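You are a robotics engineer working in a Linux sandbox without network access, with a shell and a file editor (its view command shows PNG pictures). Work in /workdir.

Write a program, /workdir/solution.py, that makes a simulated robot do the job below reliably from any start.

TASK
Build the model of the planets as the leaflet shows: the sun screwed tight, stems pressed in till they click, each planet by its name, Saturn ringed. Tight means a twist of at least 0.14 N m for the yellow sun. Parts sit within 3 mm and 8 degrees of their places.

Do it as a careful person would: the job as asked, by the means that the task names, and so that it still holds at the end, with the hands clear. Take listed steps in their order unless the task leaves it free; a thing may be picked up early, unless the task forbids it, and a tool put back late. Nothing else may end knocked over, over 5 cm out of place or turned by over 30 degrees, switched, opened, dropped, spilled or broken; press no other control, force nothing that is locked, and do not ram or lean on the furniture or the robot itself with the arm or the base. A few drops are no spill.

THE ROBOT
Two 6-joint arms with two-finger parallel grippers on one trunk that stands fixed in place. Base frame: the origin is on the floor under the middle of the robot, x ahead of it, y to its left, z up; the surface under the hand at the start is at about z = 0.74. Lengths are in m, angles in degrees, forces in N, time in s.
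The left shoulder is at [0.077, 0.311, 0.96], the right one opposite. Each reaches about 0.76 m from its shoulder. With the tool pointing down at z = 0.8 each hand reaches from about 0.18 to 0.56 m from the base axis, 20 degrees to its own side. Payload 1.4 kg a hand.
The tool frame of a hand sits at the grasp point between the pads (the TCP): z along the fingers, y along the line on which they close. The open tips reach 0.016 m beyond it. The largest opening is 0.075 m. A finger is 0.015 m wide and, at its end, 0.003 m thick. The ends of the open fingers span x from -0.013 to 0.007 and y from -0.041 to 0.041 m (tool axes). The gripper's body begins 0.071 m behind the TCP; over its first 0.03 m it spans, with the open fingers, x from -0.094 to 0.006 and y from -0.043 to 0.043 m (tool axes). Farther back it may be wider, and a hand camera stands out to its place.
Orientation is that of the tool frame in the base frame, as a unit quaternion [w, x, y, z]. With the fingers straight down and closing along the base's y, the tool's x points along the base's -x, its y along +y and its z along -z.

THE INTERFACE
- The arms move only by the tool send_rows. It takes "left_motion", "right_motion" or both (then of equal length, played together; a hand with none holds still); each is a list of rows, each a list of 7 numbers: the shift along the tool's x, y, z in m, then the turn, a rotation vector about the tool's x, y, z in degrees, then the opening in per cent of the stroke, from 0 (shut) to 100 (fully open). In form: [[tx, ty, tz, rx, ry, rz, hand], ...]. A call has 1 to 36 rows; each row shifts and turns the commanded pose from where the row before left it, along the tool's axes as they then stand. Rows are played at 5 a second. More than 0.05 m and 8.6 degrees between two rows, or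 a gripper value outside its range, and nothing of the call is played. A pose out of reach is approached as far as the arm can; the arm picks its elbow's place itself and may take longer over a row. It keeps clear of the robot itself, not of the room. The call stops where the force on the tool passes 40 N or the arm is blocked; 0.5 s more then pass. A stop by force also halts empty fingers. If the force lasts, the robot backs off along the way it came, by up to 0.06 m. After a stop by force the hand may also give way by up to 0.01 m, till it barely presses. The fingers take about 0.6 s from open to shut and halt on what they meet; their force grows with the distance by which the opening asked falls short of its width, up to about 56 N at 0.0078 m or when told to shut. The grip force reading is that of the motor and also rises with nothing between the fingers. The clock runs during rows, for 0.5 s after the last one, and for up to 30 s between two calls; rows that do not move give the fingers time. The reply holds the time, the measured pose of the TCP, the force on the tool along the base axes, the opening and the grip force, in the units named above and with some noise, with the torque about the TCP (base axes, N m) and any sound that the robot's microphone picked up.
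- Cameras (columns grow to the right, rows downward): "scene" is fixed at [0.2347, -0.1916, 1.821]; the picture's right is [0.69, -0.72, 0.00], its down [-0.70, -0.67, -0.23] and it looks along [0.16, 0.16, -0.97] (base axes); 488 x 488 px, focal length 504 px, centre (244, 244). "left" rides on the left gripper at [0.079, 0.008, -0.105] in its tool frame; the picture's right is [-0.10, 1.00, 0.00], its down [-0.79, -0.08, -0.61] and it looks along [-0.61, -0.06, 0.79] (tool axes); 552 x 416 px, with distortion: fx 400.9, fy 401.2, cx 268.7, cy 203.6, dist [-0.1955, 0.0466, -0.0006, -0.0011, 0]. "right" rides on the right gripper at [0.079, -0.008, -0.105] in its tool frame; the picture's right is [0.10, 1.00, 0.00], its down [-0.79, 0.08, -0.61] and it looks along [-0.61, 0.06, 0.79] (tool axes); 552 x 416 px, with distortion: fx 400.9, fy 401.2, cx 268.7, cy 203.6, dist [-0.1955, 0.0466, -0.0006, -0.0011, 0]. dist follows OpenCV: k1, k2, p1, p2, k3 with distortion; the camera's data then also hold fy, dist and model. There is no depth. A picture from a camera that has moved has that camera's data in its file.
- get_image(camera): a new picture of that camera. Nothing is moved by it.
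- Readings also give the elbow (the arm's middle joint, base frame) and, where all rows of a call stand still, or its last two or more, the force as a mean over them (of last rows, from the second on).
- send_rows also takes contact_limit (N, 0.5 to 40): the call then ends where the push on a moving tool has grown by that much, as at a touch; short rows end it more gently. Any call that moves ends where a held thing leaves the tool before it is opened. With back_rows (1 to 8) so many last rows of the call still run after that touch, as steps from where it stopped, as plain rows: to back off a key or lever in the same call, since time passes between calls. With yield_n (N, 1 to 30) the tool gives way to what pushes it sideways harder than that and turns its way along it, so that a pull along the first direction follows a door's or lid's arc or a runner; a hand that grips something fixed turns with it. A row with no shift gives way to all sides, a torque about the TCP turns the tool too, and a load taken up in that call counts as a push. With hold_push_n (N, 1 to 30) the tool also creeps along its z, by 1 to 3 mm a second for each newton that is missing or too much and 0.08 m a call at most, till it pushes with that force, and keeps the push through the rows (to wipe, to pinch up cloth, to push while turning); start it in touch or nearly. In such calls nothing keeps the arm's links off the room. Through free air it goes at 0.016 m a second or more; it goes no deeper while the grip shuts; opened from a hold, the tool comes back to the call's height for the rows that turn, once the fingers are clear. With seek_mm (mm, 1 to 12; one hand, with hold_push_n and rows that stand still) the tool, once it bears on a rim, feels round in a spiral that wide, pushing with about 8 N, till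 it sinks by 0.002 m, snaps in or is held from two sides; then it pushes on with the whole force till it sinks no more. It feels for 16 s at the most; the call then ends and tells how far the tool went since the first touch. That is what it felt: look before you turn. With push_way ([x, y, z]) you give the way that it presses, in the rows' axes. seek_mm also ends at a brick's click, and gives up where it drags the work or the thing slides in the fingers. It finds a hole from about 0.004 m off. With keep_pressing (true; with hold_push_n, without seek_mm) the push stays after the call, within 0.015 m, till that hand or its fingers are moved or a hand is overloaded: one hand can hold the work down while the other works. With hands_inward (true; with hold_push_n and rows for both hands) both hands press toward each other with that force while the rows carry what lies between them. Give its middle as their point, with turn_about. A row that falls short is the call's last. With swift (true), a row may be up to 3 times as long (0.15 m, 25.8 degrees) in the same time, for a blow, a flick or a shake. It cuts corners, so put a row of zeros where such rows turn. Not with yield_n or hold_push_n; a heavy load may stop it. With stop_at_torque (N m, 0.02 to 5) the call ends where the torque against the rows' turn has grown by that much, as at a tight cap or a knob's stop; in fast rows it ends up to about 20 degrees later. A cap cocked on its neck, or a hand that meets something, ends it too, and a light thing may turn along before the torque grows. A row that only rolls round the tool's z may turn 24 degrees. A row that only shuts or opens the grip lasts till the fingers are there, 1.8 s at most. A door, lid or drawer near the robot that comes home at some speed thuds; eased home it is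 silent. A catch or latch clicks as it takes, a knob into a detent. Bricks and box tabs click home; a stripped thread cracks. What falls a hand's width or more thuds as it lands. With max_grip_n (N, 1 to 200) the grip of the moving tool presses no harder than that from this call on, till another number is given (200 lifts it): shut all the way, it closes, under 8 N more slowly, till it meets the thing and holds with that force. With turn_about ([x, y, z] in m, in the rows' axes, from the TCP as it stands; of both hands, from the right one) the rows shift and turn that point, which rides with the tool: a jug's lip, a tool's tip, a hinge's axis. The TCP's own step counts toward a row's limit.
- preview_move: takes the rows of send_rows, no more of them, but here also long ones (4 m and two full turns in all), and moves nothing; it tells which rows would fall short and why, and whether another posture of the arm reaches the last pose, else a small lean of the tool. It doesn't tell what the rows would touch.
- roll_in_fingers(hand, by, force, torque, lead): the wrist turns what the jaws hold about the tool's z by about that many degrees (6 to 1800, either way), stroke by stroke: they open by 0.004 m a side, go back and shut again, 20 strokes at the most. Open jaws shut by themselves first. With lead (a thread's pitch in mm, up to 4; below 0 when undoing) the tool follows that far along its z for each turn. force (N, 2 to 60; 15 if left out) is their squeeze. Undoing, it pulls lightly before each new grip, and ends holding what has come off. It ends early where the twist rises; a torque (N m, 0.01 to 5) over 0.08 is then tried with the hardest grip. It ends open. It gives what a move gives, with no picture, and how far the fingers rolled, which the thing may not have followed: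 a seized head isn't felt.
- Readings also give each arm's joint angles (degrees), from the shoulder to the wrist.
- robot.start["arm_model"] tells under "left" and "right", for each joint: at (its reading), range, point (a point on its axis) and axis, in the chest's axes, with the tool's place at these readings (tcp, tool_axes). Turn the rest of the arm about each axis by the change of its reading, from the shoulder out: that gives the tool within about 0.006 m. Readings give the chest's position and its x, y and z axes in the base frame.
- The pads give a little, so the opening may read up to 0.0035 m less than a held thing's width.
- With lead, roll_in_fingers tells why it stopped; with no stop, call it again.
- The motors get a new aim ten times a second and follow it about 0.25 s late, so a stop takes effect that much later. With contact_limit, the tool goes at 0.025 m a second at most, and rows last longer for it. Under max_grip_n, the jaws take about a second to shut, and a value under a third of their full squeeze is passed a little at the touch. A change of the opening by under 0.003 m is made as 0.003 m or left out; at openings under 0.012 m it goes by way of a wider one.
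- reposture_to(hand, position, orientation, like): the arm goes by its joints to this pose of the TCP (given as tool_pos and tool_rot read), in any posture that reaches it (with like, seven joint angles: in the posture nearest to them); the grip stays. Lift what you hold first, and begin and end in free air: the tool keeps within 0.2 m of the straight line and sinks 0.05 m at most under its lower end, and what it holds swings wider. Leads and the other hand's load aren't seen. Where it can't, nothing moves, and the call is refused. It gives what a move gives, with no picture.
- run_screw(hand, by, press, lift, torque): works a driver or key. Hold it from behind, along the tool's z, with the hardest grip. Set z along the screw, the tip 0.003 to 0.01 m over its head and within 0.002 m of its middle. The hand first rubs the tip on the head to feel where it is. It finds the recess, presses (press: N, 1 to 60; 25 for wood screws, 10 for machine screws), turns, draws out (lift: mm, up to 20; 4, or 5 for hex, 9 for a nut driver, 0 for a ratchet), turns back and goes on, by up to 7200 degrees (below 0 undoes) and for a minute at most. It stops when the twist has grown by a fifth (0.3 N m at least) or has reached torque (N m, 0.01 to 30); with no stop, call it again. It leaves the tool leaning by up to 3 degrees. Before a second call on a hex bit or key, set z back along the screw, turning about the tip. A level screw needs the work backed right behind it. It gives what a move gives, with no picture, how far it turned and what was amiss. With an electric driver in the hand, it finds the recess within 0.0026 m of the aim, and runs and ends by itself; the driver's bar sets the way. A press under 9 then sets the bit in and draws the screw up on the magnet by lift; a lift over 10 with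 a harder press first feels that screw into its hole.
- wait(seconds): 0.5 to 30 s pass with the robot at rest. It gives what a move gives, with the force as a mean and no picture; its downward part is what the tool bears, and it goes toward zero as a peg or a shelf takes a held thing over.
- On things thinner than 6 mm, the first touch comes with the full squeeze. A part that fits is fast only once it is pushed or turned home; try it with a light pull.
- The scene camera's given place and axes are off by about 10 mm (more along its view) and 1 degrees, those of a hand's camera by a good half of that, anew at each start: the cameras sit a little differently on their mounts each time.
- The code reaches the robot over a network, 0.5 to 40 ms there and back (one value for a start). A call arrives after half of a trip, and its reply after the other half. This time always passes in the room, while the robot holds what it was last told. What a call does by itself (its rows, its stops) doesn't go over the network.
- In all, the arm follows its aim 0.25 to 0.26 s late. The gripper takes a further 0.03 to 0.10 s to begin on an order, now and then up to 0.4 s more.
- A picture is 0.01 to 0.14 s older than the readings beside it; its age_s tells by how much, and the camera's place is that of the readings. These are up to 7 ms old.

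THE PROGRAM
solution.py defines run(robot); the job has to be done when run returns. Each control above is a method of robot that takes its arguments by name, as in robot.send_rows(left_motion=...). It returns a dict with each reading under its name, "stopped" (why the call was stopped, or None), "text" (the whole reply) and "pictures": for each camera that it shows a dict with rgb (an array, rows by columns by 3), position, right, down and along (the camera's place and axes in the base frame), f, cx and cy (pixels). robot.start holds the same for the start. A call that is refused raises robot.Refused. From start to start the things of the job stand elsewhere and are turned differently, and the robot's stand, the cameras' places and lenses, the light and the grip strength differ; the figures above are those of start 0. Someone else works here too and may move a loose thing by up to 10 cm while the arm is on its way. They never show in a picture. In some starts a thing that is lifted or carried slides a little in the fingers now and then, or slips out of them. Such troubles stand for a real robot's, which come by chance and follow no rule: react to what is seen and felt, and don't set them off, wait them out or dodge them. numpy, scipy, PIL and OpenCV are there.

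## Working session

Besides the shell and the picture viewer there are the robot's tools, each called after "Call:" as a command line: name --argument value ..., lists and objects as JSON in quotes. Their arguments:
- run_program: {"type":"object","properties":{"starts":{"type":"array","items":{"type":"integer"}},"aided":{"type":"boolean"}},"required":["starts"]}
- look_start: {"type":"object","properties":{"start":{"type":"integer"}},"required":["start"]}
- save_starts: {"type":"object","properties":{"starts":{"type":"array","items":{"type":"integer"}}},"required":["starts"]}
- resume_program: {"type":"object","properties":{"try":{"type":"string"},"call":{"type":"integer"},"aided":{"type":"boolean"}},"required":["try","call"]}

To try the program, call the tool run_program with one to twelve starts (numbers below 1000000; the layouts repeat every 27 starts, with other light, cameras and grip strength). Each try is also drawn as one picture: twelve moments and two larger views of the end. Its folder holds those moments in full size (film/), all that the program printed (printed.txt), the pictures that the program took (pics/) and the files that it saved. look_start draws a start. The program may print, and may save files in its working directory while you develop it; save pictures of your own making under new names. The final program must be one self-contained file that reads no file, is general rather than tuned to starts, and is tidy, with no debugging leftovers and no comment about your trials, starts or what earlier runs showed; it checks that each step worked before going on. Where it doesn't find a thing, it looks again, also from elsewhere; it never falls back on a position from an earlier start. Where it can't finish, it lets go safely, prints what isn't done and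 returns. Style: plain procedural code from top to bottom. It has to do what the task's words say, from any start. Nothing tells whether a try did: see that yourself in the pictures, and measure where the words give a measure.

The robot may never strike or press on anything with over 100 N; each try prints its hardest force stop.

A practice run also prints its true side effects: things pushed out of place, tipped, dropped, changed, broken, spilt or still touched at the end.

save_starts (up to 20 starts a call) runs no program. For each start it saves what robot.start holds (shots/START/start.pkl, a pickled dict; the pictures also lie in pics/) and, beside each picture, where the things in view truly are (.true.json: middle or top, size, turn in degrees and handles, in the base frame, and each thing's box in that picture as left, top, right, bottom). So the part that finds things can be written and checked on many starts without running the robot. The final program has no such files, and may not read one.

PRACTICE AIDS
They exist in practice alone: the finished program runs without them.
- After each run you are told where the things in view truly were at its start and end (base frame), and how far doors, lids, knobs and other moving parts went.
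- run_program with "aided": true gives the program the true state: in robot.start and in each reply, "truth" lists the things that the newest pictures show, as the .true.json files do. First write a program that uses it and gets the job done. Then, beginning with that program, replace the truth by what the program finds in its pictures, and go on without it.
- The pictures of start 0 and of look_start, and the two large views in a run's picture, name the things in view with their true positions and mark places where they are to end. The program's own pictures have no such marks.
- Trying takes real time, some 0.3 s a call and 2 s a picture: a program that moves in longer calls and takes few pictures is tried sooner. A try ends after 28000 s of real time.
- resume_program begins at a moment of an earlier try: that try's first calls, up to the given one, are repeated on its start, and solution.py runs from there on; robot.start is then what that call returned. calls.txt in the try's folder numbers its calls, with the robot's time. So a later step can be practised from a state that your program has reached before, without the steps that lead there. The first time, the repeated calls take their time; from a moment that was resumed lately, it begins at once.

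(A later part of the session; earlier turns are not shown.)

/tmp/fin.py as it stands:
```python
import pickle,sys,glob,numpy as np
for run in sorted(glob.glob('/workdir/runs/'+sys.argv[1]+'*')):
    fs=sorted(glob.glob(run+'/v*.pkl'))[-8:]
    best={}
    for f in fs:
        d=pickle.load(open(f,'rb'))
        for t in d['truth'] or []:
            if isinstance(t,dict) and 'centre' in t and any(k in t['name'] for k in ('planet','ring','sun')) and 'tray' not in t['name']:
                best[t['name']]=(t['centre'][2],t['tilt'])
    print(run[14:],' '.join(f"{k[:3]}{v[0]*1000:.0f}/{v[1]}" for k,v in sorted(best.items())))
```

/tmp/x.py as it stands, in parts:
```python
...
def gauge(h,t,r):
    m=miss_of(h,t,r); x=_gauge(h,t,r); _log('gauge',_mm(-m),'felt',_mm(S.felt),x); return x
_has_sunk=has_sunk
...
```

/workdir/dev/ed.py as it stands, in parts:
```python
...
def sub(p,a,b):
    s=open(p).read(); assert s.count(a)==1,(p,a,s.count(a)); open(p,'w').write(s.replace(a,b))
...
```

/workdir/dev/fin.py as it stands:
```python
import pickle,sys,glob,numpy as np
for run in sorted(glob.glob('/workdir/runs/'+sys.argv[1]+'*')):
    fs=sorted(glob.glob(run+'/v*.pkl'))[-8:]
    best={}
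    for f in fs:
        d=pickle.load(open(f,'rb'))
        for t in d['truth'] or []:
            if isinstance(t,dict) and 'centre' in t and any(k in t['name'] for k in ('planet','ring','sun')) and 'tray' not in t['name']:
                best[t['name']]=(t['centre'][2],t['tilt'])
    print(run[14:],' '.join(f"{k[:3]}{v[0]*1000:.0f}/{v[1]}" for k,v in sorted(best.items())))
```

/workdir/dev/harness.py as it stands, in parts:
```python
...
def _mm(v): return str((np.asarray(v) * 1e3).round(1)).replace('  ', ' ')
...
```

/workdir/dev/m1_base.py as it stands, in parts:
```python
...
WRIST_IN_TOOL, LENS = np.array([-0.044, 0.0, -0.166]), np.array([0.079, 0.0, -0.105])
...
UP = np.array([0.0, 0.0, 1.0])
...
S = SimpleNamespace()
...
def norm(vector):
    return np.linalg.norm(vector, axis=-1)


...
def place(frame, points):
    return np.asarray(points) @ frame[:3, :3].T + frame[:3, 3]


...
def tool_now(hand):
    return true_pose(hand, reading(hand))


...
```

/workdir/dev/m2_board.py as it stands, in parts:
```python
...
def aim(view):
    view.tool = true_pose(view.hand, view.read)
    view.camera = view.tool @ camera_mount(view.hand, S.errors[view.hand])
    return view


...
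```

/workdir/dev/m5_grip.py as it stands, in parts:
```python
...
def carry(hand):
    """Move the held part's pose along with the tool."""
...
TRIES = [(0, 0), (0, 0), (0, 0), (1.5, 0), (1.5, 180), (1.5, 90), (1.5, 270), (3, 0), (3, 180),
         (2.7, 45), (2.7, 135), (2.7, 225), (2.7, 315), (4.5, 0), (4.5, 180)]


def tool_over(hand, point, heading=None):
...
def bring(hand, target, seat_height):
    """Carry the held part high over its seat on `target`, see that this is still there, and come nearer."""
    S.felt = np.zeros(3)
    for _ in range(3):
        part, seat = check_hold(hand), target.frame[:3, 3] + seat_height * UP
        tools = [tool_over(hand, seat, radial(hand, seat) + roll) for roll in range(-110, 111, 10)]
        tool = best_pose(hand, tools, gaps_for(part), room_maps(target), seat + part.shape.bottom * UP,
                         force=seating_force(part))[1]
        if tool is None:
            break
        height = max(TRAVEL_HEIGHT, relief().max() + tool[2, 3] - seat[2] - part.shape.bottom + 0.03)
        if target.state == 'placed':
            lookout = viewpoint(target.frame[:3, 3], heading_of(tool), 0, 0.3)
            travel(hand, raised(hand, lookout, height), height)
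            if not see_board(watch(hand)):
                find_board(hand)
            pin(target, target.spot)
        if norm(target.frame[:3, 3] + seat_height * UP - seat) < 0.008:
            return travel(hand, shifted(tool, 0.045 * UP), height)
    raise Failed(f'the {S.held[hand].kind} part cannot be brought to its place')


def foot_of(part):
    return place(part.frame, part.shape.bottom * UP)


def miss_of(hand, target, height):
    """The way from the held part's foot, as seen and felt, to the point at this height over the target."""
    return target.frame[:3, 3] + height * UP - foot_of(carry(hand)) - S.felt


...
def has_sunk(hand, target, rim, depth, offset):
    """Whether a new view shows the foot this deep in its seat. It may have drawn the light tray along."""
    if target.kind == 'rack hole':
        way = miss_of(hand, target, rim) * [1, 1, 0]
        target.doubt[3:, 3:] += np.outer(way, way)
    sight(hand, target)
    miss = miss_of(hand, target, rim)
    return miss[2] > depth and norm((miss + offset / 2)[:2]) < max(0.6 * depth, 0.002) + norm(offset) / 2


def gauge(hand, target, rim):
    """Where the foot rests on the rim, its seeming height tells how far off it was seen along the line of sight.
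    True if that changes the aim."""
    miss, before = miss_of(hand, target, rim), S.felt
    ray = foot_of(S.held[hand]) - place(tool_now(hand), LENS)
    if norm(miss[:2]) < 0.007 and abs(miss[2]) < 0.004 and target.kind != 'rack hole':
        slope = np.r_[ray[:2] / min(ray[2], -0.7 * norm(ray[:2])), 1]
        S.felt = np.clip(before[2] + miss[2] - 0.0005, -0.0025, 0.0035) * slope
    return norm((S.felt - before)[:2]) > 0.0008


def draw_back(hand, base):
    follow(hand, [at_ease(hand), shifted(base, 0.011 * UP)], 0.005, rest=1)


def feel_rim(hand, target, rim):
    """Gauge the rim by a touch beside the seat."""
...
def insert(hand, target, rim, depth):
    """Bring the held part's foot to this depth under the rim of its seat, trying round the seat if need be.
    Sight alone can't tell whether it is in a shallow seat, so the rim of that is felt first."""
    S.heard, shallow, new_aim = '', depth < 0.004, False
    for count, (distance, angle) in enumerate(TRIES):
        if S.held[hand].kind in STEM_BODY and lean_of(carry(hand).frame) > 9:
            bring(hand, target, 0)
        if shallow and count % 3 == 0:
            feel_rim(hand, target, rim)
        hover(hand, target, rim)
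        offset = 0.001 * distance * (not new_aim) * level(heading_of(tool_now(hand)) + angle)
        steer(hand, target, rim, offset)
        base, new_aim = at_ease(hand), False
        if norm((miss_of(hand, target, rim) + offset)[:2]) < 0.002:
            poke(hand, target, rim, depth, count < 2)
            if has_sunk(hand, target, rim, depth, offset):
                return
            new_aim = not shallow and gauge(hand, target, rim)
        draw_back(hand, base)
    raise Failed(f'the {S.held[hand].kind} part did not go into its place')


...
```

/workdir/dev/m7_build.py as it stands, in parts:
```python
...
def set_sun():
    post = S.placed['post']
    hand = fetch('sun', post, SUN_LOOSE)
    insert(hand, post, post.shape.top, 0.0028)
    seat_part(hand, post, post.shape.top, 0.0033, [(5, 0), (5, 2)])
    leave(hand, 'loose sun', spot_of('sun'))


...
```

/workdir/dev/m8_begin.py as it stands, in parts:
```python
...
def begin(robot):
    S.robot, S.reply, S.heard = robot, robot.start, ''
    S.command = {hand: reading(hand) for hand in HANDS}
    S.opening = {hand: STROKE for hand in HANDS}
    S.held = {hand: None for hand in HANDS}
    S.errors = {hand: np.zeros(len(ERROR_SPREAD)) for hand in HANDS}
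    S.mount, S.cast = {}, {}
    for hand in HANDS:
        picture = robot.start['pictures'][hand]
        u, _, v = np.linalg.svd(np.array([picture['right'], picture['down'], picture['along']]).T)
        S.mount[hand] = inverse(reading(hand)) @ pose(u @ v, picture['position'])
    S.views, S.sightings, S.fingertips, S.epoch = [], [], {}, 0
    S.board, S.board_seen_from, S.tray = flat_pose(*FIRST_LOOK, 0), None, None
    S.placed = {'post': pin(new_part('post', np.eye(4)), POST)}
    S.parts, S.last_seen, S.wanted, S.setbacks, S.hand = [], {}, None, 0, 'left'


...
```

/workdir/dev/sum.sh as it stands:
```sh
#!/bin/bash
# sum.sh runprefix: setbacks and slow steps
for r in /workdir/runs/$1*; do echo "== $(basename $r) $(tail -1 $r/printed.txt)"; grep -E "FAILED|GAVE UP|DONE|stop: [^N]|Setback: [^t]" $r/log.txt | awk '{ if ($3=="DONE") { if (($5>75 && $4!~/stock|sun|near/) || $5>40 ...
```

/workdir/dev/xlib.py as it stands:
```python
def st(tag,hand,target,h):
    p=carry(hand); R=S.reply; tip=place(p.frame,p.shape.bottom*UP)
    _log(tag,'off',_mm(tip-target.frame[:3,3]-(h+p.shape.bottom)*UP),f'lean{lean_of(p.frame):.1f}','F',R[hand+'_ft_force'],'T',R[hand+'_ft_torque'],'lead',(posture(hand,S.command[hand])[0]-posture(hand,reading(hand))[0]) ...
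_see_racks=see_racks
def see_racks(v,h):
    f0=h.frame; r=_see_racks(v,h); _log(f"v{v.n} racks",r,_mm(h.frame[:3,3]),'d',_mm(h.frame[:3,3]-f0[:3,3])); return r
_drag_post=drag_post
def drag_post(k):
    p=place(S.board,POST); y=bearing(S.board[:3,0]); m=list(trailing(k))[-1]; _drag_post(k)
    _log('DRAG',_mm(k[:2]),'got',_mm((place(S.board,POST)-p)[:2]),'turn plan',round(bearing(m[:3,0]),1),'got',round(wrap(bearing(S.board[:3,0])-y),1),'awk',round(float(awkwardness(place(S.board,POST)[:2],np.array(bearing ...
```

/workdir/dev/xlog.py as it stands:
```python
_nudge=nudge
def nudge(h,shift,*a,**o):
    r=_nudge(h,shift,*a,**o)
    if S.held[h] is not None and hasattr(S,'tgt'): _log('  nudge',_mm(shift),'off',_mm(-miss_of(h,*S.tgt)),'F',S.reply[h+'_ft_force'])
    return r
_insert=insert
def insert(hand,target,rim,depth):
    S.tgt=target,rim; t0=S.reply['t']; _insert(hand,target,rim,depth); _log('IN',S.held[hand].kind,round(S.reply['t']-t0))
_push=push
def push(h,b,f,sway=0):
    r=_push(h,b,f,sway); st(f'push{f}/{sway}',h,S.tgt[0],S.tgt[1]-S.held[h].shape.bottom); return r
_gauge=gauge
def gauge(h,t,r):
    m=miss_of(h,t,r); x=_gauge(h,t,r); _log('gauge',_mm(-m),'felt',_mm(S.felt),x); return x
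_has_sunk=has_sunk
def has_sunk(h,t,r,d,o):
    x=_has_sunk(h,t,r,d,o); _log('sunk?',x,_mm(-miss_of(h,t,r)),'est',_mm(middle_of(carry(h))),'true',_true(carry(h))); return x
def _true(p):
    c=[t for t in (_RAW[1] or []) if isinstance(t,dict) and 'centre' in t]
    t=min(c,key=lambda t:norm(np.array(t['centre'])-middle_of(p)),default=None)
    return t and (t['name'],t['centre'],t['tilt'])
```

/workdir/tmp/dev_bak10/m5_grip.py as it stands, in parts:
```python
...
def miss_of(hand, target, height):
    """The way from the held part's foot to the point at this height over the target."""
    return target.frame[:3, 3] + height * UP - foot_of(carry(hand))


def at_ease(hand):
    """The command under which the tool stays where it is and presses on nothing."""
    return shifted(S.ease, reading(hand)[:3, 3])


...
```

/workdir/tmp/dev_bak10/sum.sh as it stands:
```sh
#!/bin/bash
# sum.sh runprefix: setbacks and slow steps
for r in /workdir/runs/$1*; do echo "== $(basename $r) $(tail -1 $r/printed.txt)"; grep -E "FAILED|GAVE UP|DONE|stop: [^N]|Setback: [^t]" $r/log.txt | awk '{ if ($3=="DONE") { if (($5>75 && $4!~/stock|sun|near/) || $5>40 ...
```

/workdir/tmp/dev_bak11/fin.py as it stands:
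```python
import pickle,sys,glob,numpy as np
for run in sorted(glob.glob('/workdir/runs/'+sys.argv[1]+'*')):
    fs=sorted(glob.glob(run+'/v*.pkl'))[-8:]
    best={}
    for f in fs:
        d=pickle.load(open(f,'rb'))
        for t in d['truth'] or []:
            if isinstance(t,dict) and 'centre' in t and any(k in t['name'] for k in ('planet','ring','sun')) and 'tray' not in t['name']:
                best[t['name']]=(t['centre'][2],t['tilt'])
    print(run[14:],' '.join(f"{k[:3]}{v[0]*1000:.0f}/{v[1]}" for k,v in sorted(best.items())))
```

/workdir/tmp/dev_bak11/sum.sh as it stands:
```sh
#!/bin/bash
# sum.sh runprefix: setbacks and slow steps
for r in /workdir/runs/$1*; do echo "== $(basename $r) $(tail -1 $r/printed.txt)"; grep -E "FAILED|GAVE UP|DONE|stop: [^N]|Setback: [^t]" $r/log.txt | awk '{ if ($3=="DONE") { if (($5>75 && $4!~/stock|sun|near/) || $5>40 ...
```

```bash
cd /workdir/dev; python3 - <<'E'
exec(open('/workdir/dev/ed.py').read())
p='/workdir/dev/m5_grip.py'
sub(p,"""(4.5, 0), (4.5, 180)]
""","""(4.5, 0), (4.5, 180)]
REST_DEPTH = 0.0011  # As the arm bends, a foot that is pressed on a rim seems to be so far under it.
""")
sub(p,"    S.felt = np.zeros(3)\n","    S.felt_height = None\n")
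sub(p,'''    """The way from the held part's foot, as seen and felt, to the point at this height over the target."""
    return target.frame[:3, 3] + height * UP - foot_of(carry(hand)) - S.felt
''','''    """The way from the held part's foot to the point at this height over the target.
    Once the target's height has been felt, sight only tells its direction."""
    point = target.frame[:3, 3] + height * UP
    if S.felt_height is not None:
        ray = point - place(tool_now(hand), LENS)
        point += (S.felt_height - target.frame[2, 3]) * np.r_[ray[:2] / min(ray[2], -0.7 * norm(ray[:2])), 1]
    return point - foot_of(carry(hand))
''')
sub(p,"< max(0.6 * depth, 0.002) + norm(offset) / 2","< 0.0036 + norm(offset) / 2")
t=open(p).read(); a=t.index('def gauge'); b=t.index('def draw_back')
t=t[:a]+'''def gauge(hand, target, rim):
    """Note the target's height if the foot rests on its rim. True if that changes the aim."""
    miss = miss_of(hand, target, rim - REST_DEPTH)
    if norm(miss[:2]) > 0.008 or abs(miss[2]) > 0.0045 or target.kind == 'rack hole':
        return False
    S.felt_height = foot_of(S.held[hand])[2] + REST_DEPTH - rim
    return abs(miss[2]) > 0.0007


'''+t[b:]
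open(p,'w').write(t)
sub(p,"""        if shallow and count % 3 == 0:
            feel_rim(hand, target, rim)
""","""        if shallow and (S.felt_height is None or count % 3 == 0):
            feel_rim(hand, target, rim)
            if S.felt_height is None:
                continue
""")
p='/workdir/dev/m7_build.py'
sub(p,"post.shape.top, 0.0028)","post.shape.top, REST_DEPTH + 0.002)")
sub(p,"post.shape.top, 0.0033, [","post.shape.top, REST_DEPTH + 0.003, [")
sub('/workdir/dev/m8_begin.py',"S.robot, S.reply, S.heard = robot, robot.start, ''","S.robot, S.reply, S.heard, S.felt_height = robot, robot.start, '', None")
sub('/workdir/dev/xlog.py',"_mm(S.felt)","_mm(S.felt_height or 0)")
E
grep -n "felt" m*.py x*.py | cut -c1-150; cat xlib.py xlog.py xfull.py > /tmp/x.py; ./build.sh /tmp/x.py; python3 dry.py | tail -1
```

```text
m5_grip.py:276:    S.felt_height = None
m5_grip.py:302:    Once the target's height has been felt, sight only tells its direction."""
m5_grip.py:304:    if S.felt_height is not None:
m5_grip.py:306:        point += (S.felt_height - target.frame[2, 3]) * np.r_[ray[:2] / min(ray[2], -0.7 * norm(ray[:2])), 1]
m5_grip.py:389:    S.felt_height = foot_of(S.held[hand])[2] + REST_DEPTH - rim
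m5_grip.py:410:    Sight alone can't tell whether it is in a shallow seat, so the rim of that is felt first."""
m5_grip.py:415:        if shallow and (S.felt_height is None or count % 3 == 0):
m5_grip.py:417:            if S.felt_height is None:
m8_begin.py:8:    S.robot, S.reply, S.heard, S.felt_height = robot, robot.start, '', None
xlog.py:14:    m=miss_of(h,t,r); x=_gauge(h,t,r); _log('gauge',_mm(-m),'felt',_mm(S.felt_height or 0),x); return x
2701 ../solution.py
reached first call 
```

Call:
run_program --starts '[1015,309,318,305,307,323]' --aided true

```text
start 1015: the program ran to its end; ended at 1646 s after 1250 calls; force stops 0; side effects: none; picture: runs/063_start1015/film.png
truly, at the start (base frame, m): planet board middle [0.48, 0.123, 0.77], turned 165.0 degrees; grey planet middle [0.505, -0.25, 0.754], turned -90.0 degrees; cream planet middle [0.44, -0.17, 0.757], turned -90.0 degrees; blue planet middle [0.573, -0.25, 0.757], turned -90.0 degrees; red planet middle [0.505, -0.17, 0.755], turned -90.0 degrees; orange planet middle [0.645, -0.17, 0.766], turned -90.0 degrees; planet ring middle [0.632, 0.41, 0.755], turned -90.0 degrees; beige planet middle [0.645, -0.25, 0.762], turned -90.0 degrees; teal planet middle [0.44, -0.25, 0.76], turned -90.0 degrees; purple planet middle [0.573, -0.17, 0.759], turned -90.0 degrees; short silver stem middle [0.438, 0.371, 0.751], turned 120.0 degrees; long gold stem middle [0.435, 0.4, 0.786], turned -90.0 degrees; short silver stem middle [0.48, 0.33, 0.771], turned -90.0 degrees; long gold stem middle [0.48, 0.4, 0.786], turned -90.0 degrees; short silver stem middle [0.525, 0.33, 0.771], turned -90.0 degrees; long gold stem middle [0.525, 0.4, 0.786], turned -90.0 degrees
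truly, at the end (base frame, m): planet board middle [0.362, 0.043, 0.77], turned 126.0 degrees; grey planet middle [0.44, 0.004, 0.8], turned -44.0 degrees; cream planet middle [0.358, -0.028, 0.833], turned -62.0 degrees; blue planet middle [0.409, 0.046, 0.803], turned -48.0 degrees; red planet middle [0.326, 0.016, 0.831], turned -103.0 degrees; orange planet middle [0.371, 0.099, 0.812], turned -48.0 degrees; planet ring middle [0.284, 0.074, 0.838], turned -178.0 degrees; beige planet middle [0.284, 0.073, 0.838], turned -32.0 degrees; teal planet middle [0.326, 0.159, 0.806], turned -53.0 degrees; purple planet middle [0.242, 0.131, 0.835], turned -84.0 degrees; short silver stem middle [0.326, 0.159, 0.775], turned 147.0 degrees; long gold stem middle [0.358, -0.028, 0.79], turned -153.0 degrees; short silver stem middle [0.44, 0.004, 0.775], turned -104.0 degrees; long gold stem middle [0.326, 0.016, 0.79], turned -151.0 degrees; short silver stem middle [0.41, 0.046, 0.775], turned -133.0 degrees; long gold stem middle [0.284, 0.073, 0.79], turned -148.0 degrees
Setback: the Uranus part is not where it was
The model is built.

start 309: the program ran to its end; ended at 1667 s after 1328 calls; force stops 0; side effects: none; picture: runs/063_start309/film.png
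truly, at the start (base frame, m): planet board middle [0.439, 0.068, 0.77], turned 163.0 degrees; grey planet middle [0.496, -0.262, 0.754], turned -92.0 degrees; cream planet middle [0.433, -0.18, 0.757], turned -92.0 degrees; blue planet middle [0.564, -0.264, 0.757], turned -92.0 degrees; red planet middle [0.498, -0.182, 0.755], turned -92.0 degrees; orange planet middle [0.638, -0.187, 0.766], turned -92.0 degrees; planet ring middle [0.632, 0.41, 0.755], turned -90.0 degrees; beige planet middle [0.635, -0.267, 0.762], turned -92.0 degrees; teal planet middle [0.431, -0.26, 0.76], turned -92.0 degrees; purple planet middle [0.566, -0.184, 0.759], turned -92.0 degrees; short silver stem middle [0.24, 0.297, 0.746], turned 119.0 degrees; long gold stem middle [0.435, 0.4, 0.786], turned -90.0 degrees; short silver stem middle [0.48, 0.33, 0.771], turned -90.0 degrees; long gold stem middle [0.48, 0.4, 0.786], turned -90.0 degrees; short silver stem middle [0.525, 0.33, 0.771], turned -90.0 degrees; long gold stem middle [0.525, 0.4, 0.786], turned -90.0 degrees
truly, at the end (base frame, m): planet board middle [0.38, 0.108, 0.77], turned -154.0 degrees; grey planet middle [0.432, 0.179, 0.8], turned -97.0 degrees; cream planet middle [0.45, 0.092, 0.833], turned -63.0 degrees; blue planet middle [0.386, 0.155, 0.803], turned -51.0 degrees; red planet middle [0.4, 0.068, 0.831], turned -57.0 degrees; orange planet middle [0.327, 0.126, 0.812], turned 27.0 degrees; planet ring middle [0.338, 0.038, 0.838], turned -167.0 degrees; beige planet middle [0.338, 0.037, 0.838], turned -43.0 degrees; teal planet middle [0.259, 0.092, 0.806], turned -23.0 degrees; purple planet middle [0.273, 0.004, 0.835], turned -99.0 degrees; short silver stem middle [0.26, 0.092, 0.775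], turned 165.0 degrees; long gold stem middle [0.45, 0.092, 0.79], turned -133.0 degrees; short silver stem middle [0.432, 0.178, 0.775], turned -116.0 degrees; long gold stem middle [0.4, 0.068, 0.79], turned -138.0 degrees; short silver stem middle [0.386, 0.155, 0.775], turned -120.0 degrees; long gold stem middle [0.338, 0.036, 0.79], turned -147.0 degrees
The model is built.

start 318: the program ran to its end; ended at 1645 s after 1262 calls; force stops 0; side effects: none; picture: runs/063_start318/film.png
truly, at the start (base frame, m): planet board middle [0.458, 0.072, 0.77], turned 159.0 degrees; grey planet middle [0.496, -0.329, 0.754], turned -93.0 degrees; cream planet middle [0.436, -0.245, 0.757], turned -93.0 degrees; blue planet middle [0.564, -0.333, 0.757], turned -93.0 degrees; red planet middle [0.501, -0.249, 0.755], turned -93.0 degrees; orange planet middle [0.64, -0.257, 0.766], turned -93.0 degrees; planet ring middle [0.632, 0.36, 0.755], turned -90.0 degrees; beige planet middle [0.636, -0.337, 0.762], turned -93.0 degrees; teal planet middle [0.431, -0.325, 0.76], turned -93.0 degrees; purple planet middle [0.569, -0.253, 0.759], turned -93.0 degrees; short silver stem middle [0.361, 0.284, 0.746], turned 149.0 degrees; long gold stem middle [0.435, 0.35, 0.786], turned -90.0 degrees; short silver stem middle [0.48, 0.28, 0.771], turned -90.0 degrees; long gold stem middle [0.48, 0.35, 0.786], turned -90.0 degrees; short silver stem middle [0.525, 0.28, 0.771], turned -90.0 degrees; long gold stem middle [0.525, 0.35, 0.786], turned -90.0 degrees
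truly, at the end (base frame, m): planet board middle [0.334, 0.003, 0.77], turned 91.0 degrees; grey planet middle [0.375, -0.074, 0.8], turned -61.0 degrees; cream planet middle [0.29, -0.052, 0.833], turned -76.0 degrees; blue planet middle [0.374, -0.022, 0.803], turned -46.0 degrees; red planet middle [0.289, 0.002, 0.831], turned -45.0 degrees; orange planet middle [0.374, 0.044, 0.812], turned -58.0 degrees; planet ring middle [0.287, 0.074, 0.838], turned -169.0 degrees; beige planet middle [0.288, 0.073, 0.838], turned -23.0 degrees; purple planet middle [0.287, 0.144, 0.835], turned -73.0 degrees; short silver stem middle [0.372, 0.119, 0.775], turned 101.0 degrees; long gold stem middle [0.29, -0.052, 0.79], turned -153.0 degrees; short silver stem middle [0.375, -0.074, 0.775], turned -134.0 degrees; long gold stem middle [0.289, 0.003, 0.79], turned -148.0 degrees; long gold stem middle [0.288, 0.073, 0.79], turned -141.0 degrees; short silver stem middle [0.374, 0.044, 0.775], turned -125.0 degrees; long gold stem middle [0.287, 0.145, 0.79], turned -130.0 degrees
The model is built.

start 305: the program ran to its end; ended at 1578 s after 1236 calls; force stops 0; side effects: none; picture: runs/063_start305/film.png
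truly, at the start (base frame, m): planet board middle [0.462, 0.083, 0.77], turned -21.0 degrees; grey planet middle [0.505, -0.25, 0.754], turned -90.0 degrees; cream planet middle [0.44, -0.17, 0.757], turned -90.0 degrees; blue planet middle [0.573, -0.25, 0.757], turned -90.0 degrees; red planet middle [0.505, -0.17, 0.755], turned -90.0 degrees; orange planet middle [0.645, -0.17, 0.766], turned -90.0 degrees; planet ring middle [0.632, 0.41, 0.755], turned -90.0 degrees; beige planet middle [0.645, -0.25, 0.762], turned -90.0 degrees; teal planet middle [0.44, -0.25, 0.76], turned -90.0 degrees; purple planet middle [0.573, -0.17, 0.759], turned -90.0 degrees; short silver stem middle [0.408, 0.268, 0.746], turned -65.0 degrees; long gold stem middle [0.435, 0.4, 0.786], turned -90.0 degrees; short silver stem middle [0.48, 0.33, 0.771], turned -90.0 degrees; long gold stem middle [0.48, 0.4, 0.786], turned -90.0 degrees; short silver stem middle [0.525, 0.33, 0.771], turned -90.0 degrees; long gold stem middle [0.525, 0.4, 0.786], turned -90.0 degrees
truly, at the end (base frame, m): planet board middle [0.383, 0.009, 0.77], turned 3.0 degrees; grey planet middle [0.307, -0.036, 0.8], turned -48.0 degrees; cream planet middle [0.326, 0.051, 0.833], turned -55.0 degrees; blue planet middle [0.359, -0.032, 0.803], turned -93.0 degrees; red planet middle [0.381, 0.054, 0.831], turned -48.0 degrees; orange planet middle [0.425, -0.029, 0.812], turned -65.0 degrees; planet ring middle [0.45, 0.058, 0.838], turned -174.0 degrees; beige planet middle [0.451, 0.058, 0.838], turned -92.0 degrees; teal planet middle [0.5, -0.025, 0.806], turned -68.0 degrees; purple planet middle [0.522, 0.062, 0.835], turned -96.0 degrees; short silver stem middle [0.5, -0.025, 0.775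], turned 157.0 degrees; long gold stem middle [0.326, 0.051, 0.79], turned -149.0 degrees; short silver stem middle [0.308, -0.035, 0.775], turned -170.0 degrees; long gold stem middle [0.381, 0.054, 0.79], turned -141.0 degrees; short silver stem middle [0.36, -0.032, 0.775], turned -146.0 degrees; long gold stem middle [0.451, 0.058, 0.79], turned -134.0 degrees
The model is built.

start 307: the program ran to its end; ended at 1677 s after 1312 calls; force stops 0; side effects: none; picture: runs/063_start307/film.png
truly, at the start (base frame, m): planet board middle [0.443, 0.191, 0.77], turned 21.0 degrees; grey planet middle [0.499, -0.155, 0.754], turned -90.0 degrees; cream planet middle [0.435, -0.075, 0.757], turned -90.0 degrees; blue planet middle [0.567, -0.156, 0.757], turned -90.0 degrees; red planet middle [0.5, -0.075, 0.755], turned -90.0 degrees; orange planet middle [0.64, -0.076, 0.766], turned -90.0 degrees; planet ring middle [0.633, 0.501, 0.755], turned -89.0 degrees; beige planet middle [0.639, -0.156, 0.762], turned -90.0 degrees; teal planet middle [0.434, -0.155, 0.76], turned -90.0 degrees; purple planet middle [0.568, -0.076, 0.759], turned -90.0 degrees; short silver stem middle [0.288, 0.414, 0.746], turned 173.0 degrees; long gold stem middle [0.436, 0.489, 0.786], turned -89.0 degrees; short silver stem middle [0.482, 0.419, 0.771], turned -89.0 degrees; long gold stem middle [0.481, 0.489, 0.786], turned -89.0 degrees; short silver stem middle [0.527, 0.42, 0.771], turned -89.0 degrees; long gold stem middle [0.526, 0.49, 0.786], turned -89.0 degrees
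truly, at the end (base frame, m): planet board middle [0.359, 0.043, 0.77], turned 42.0 degrees; grey planet middle [0.328, -0.039, 0.8], turned -63.0 degrees; cream planet middle [0.288, 0.039, 0.833], turned -67.0 degrees; red planet middle [0.329, 0.076, 0.831], turned -113.0 degrees; orange planet middle [0.416, 0.04, 0.812], turned -57.0 degrees; planet ring middle [0.38, 0.124, 0.838], turned -161.0 degrees; beige planet middle [0.381, 0.124, 0.838], turned -54.0 degrees; teal planet middle [0.471, 0.091, 0.806], turned -18.0 degrees; purple planet middle [0.434, 0.171, 0.835], turned -62.0 degrees; short silver stem middle [0.471, 0.091, 0.775], turned 151.0 degrees; long gold stem middle [0.288, 0.039, 0.79], turned -169.0 degrees; short silver stem middle [0.328, -0.039, 0.775], turned 172.0 degrees; long gold stem middle [0.329, 0.076, 0.79], turned -157.0 degrees; short silver stem middle [0.367, -0.004, 0.775], turned -149.0 degrees; long gold stem middle [0.381, 0.123, 0.79], turned -142.0 degrees; short silver stem middle [0.416, 0.04, 0.775], turned -140.0 degrees
The model is built.

start 323: the program ran to its end; ended at 1756 s after 1351 calls; force stops 0; side effects: none; picture: runs/063_start323/film.png
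truly, at the start (base frame, m): planet board middle [0.446, 0.192, 0.77], turned 151.0 degrees; grey planet middle [0.497, -0.165, 0.754], turned -92.0 degrees; cream planet middle [0.435, -0.083, 0.757], turned -92.0 degrees; blue planet middle [0.565, -0.168, 0.757], turned -92.0 degrees; red planet middle [0.5, -0.085, 0.755], turned -92.0 degrees; planet ring middle [0.632, 0.51, 0.755], turned -90.0 degrees; teal planet middle [0.432, -0.163, 0.76], turned -92.0 degrees; purple planet middle [0.568, -0.088, 0.759], turned -92.0 degrees; short silver stem middle [0.403, 0.375, 0.746], turned 124.0 degrees; long gold stem middle [0.435, 0.5, 0.786], turned -90.0 degrees; short silver stem middle [0.48, 0.43, 0.771], turned -90.0 degrees; long gold stem middle [0.48, 0.5, 0.786], turned -90.0 degrees; short silver stem middle [0.525, 0.43, 0.771], turned -90.0 degrees; long gold stem middle [0.525, 0.5, 0.786], turned -90.0 degrees; short silver stem middle [0.57, 0.43, 0.771], turned -90.0 degrees; long gold stem middle [0.57, 0.5, 0.786], turned -90.0 degrees
truly, at the end (base frame, m): planet board middle [0.343, 0.119, 0.77], turned 114.0 degrees; grey planet middle [0.411, 0.064, 0.8], turned -62.0 degrees; cream planet middle [0.324, 0.05, 0.833], turned -8.0 degrees; blue planet middle [0.39, 0.112, 0.803], turned -53.0 degrees; red planet middle [0.302, 0.1, 0.831], turned -87.0 degrees; orange planet middle [0.364, 0.172, 0.812], turned -73.0 degrees; planet ring middle [0.272, 0.165, 0.838], turned -162.0 degrees; beige planet middle [0.274, 0.164, 0.838], turned -38.0 degrees; teal planet middle [0.333, 0.24, 0.806], turned -9.0 degrees; purple planet middle [0.245, 0.23, 0.835], turned -42.0 degrees; short silver stem middle [0.333, 0.24, 0.775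], turned -91.0 degrees; long gold stem middle [0.325, 0.05, 0.79], turned -162.0 degrees; short silver stem middle [0.412, 0.064, 0.775], turned -130.0 degrees; long gold stem middle [0.302, 0.101, 0.79], turned -156.0 degrees; short silver stem middle [0.391, 0.111, 0.775], turned -136.0 degrees; long gold stem middle [0.274, 0.164, 0.79], turned -146.0 degrees
The model is built.
```

```bash
cd /workdir; ls; ls runs | tail -20; python3 dev/fin.py 063; dev/sum.sh 063 | head -80
```

```text
__pycache__
dev
pics
runs
shots
solution.py
start0
tmp
059_start264
060_start275
060_start278
060_start280
060_start282
060_start284
060_start286
061_start1000
061_start1005
061_start1010
061_start1015
061_start1020
061_start1025
062_start1015
063_start1015
063_start305
063_start307
063_start309
063_start318
063_start323
063_start1015 bei838/0 blu803/0 cre833/0 gre800/0 ora812/0 pla770/0 pla838/0 pur835/0 red831/0 tea806/0
063_start305 bei838/0 blu803/0 cre833/0 gre800/0 ora812/0 pla770/0 pla838/0 pur835/0 red831/0 tea806/0
063_start307 bei838/0 blu803/0 cre833/0 gre800/0 ora812/0 pla770/0 pla838/0 pur835/0 red831/0 tea806/0
063_start309 bei838/0 blu803/0 cre833/0 gre800/0 ora812/0 pla770/0 pla838/0 pur835/0 red831/0 tea806/0
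063_start318 bei838/0 blu803/0 cre833/0 gre800/0 ora812/0 pla770/0 pla838/0 pur835/0 red831/0 tea806/0
063_start323 bei838/0 blu803/0 cre833/0 gre800/0 ora812/0 pla770/0 pla838/0 pur835/0 red831/0 tea806/0
== 063_start1015 The model is built.
[1202 set_stem_Uranus 174
[1564 c1184] FAILED the Uranus part is not where it was come_to<take<take<fetch<set_planet
== 063_start305 The model is built.
[1144 set_stem_Uranus 203
== 063_start307 The model is built.
[652 screw_sun 410
[882 set_stem_Neptune 81
[1209 set_stem_Uranus 168
== 063_start309 The model is built.
[845 set_stem_Neptune 76
[1182 set_stem_Uranus 175
== 063_start318 The model is built.
[1197 set_stem_Uranus 170
== 063_start323 The model is built.
[680 screw_sun 444
[1290 set_stem_Uranus 186
```

```bash
cd /workdir; cat dev/build.sh; wc -l dev/m*.py
```

```text
#!/bin/bash
# build.sh [experiment.py]: dev build with harness, or the final one without arguments
cd /workdir/dev
if [ -n "$1" ]; then cat m[1-9]*.py harness.py "$1" > ../solution.py; else cat m[1-9]*.py > ../solution.py; fi
python3 -m py_compile ../solution.py && wc -l ../solution.py
   402 dev/m1_base.py
   411 dev/m2_board.py
   323 dev/m3_parts.py
   296 dev/m4_table.py
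   464 dev/m5_grip.py
   119 dev/m6_drag.py
   178 dev/m6_lying.py
   197 dev/m7_build.py
   163 dev/m8_begin.py
    12 dev/mont.py
  2565 total
```

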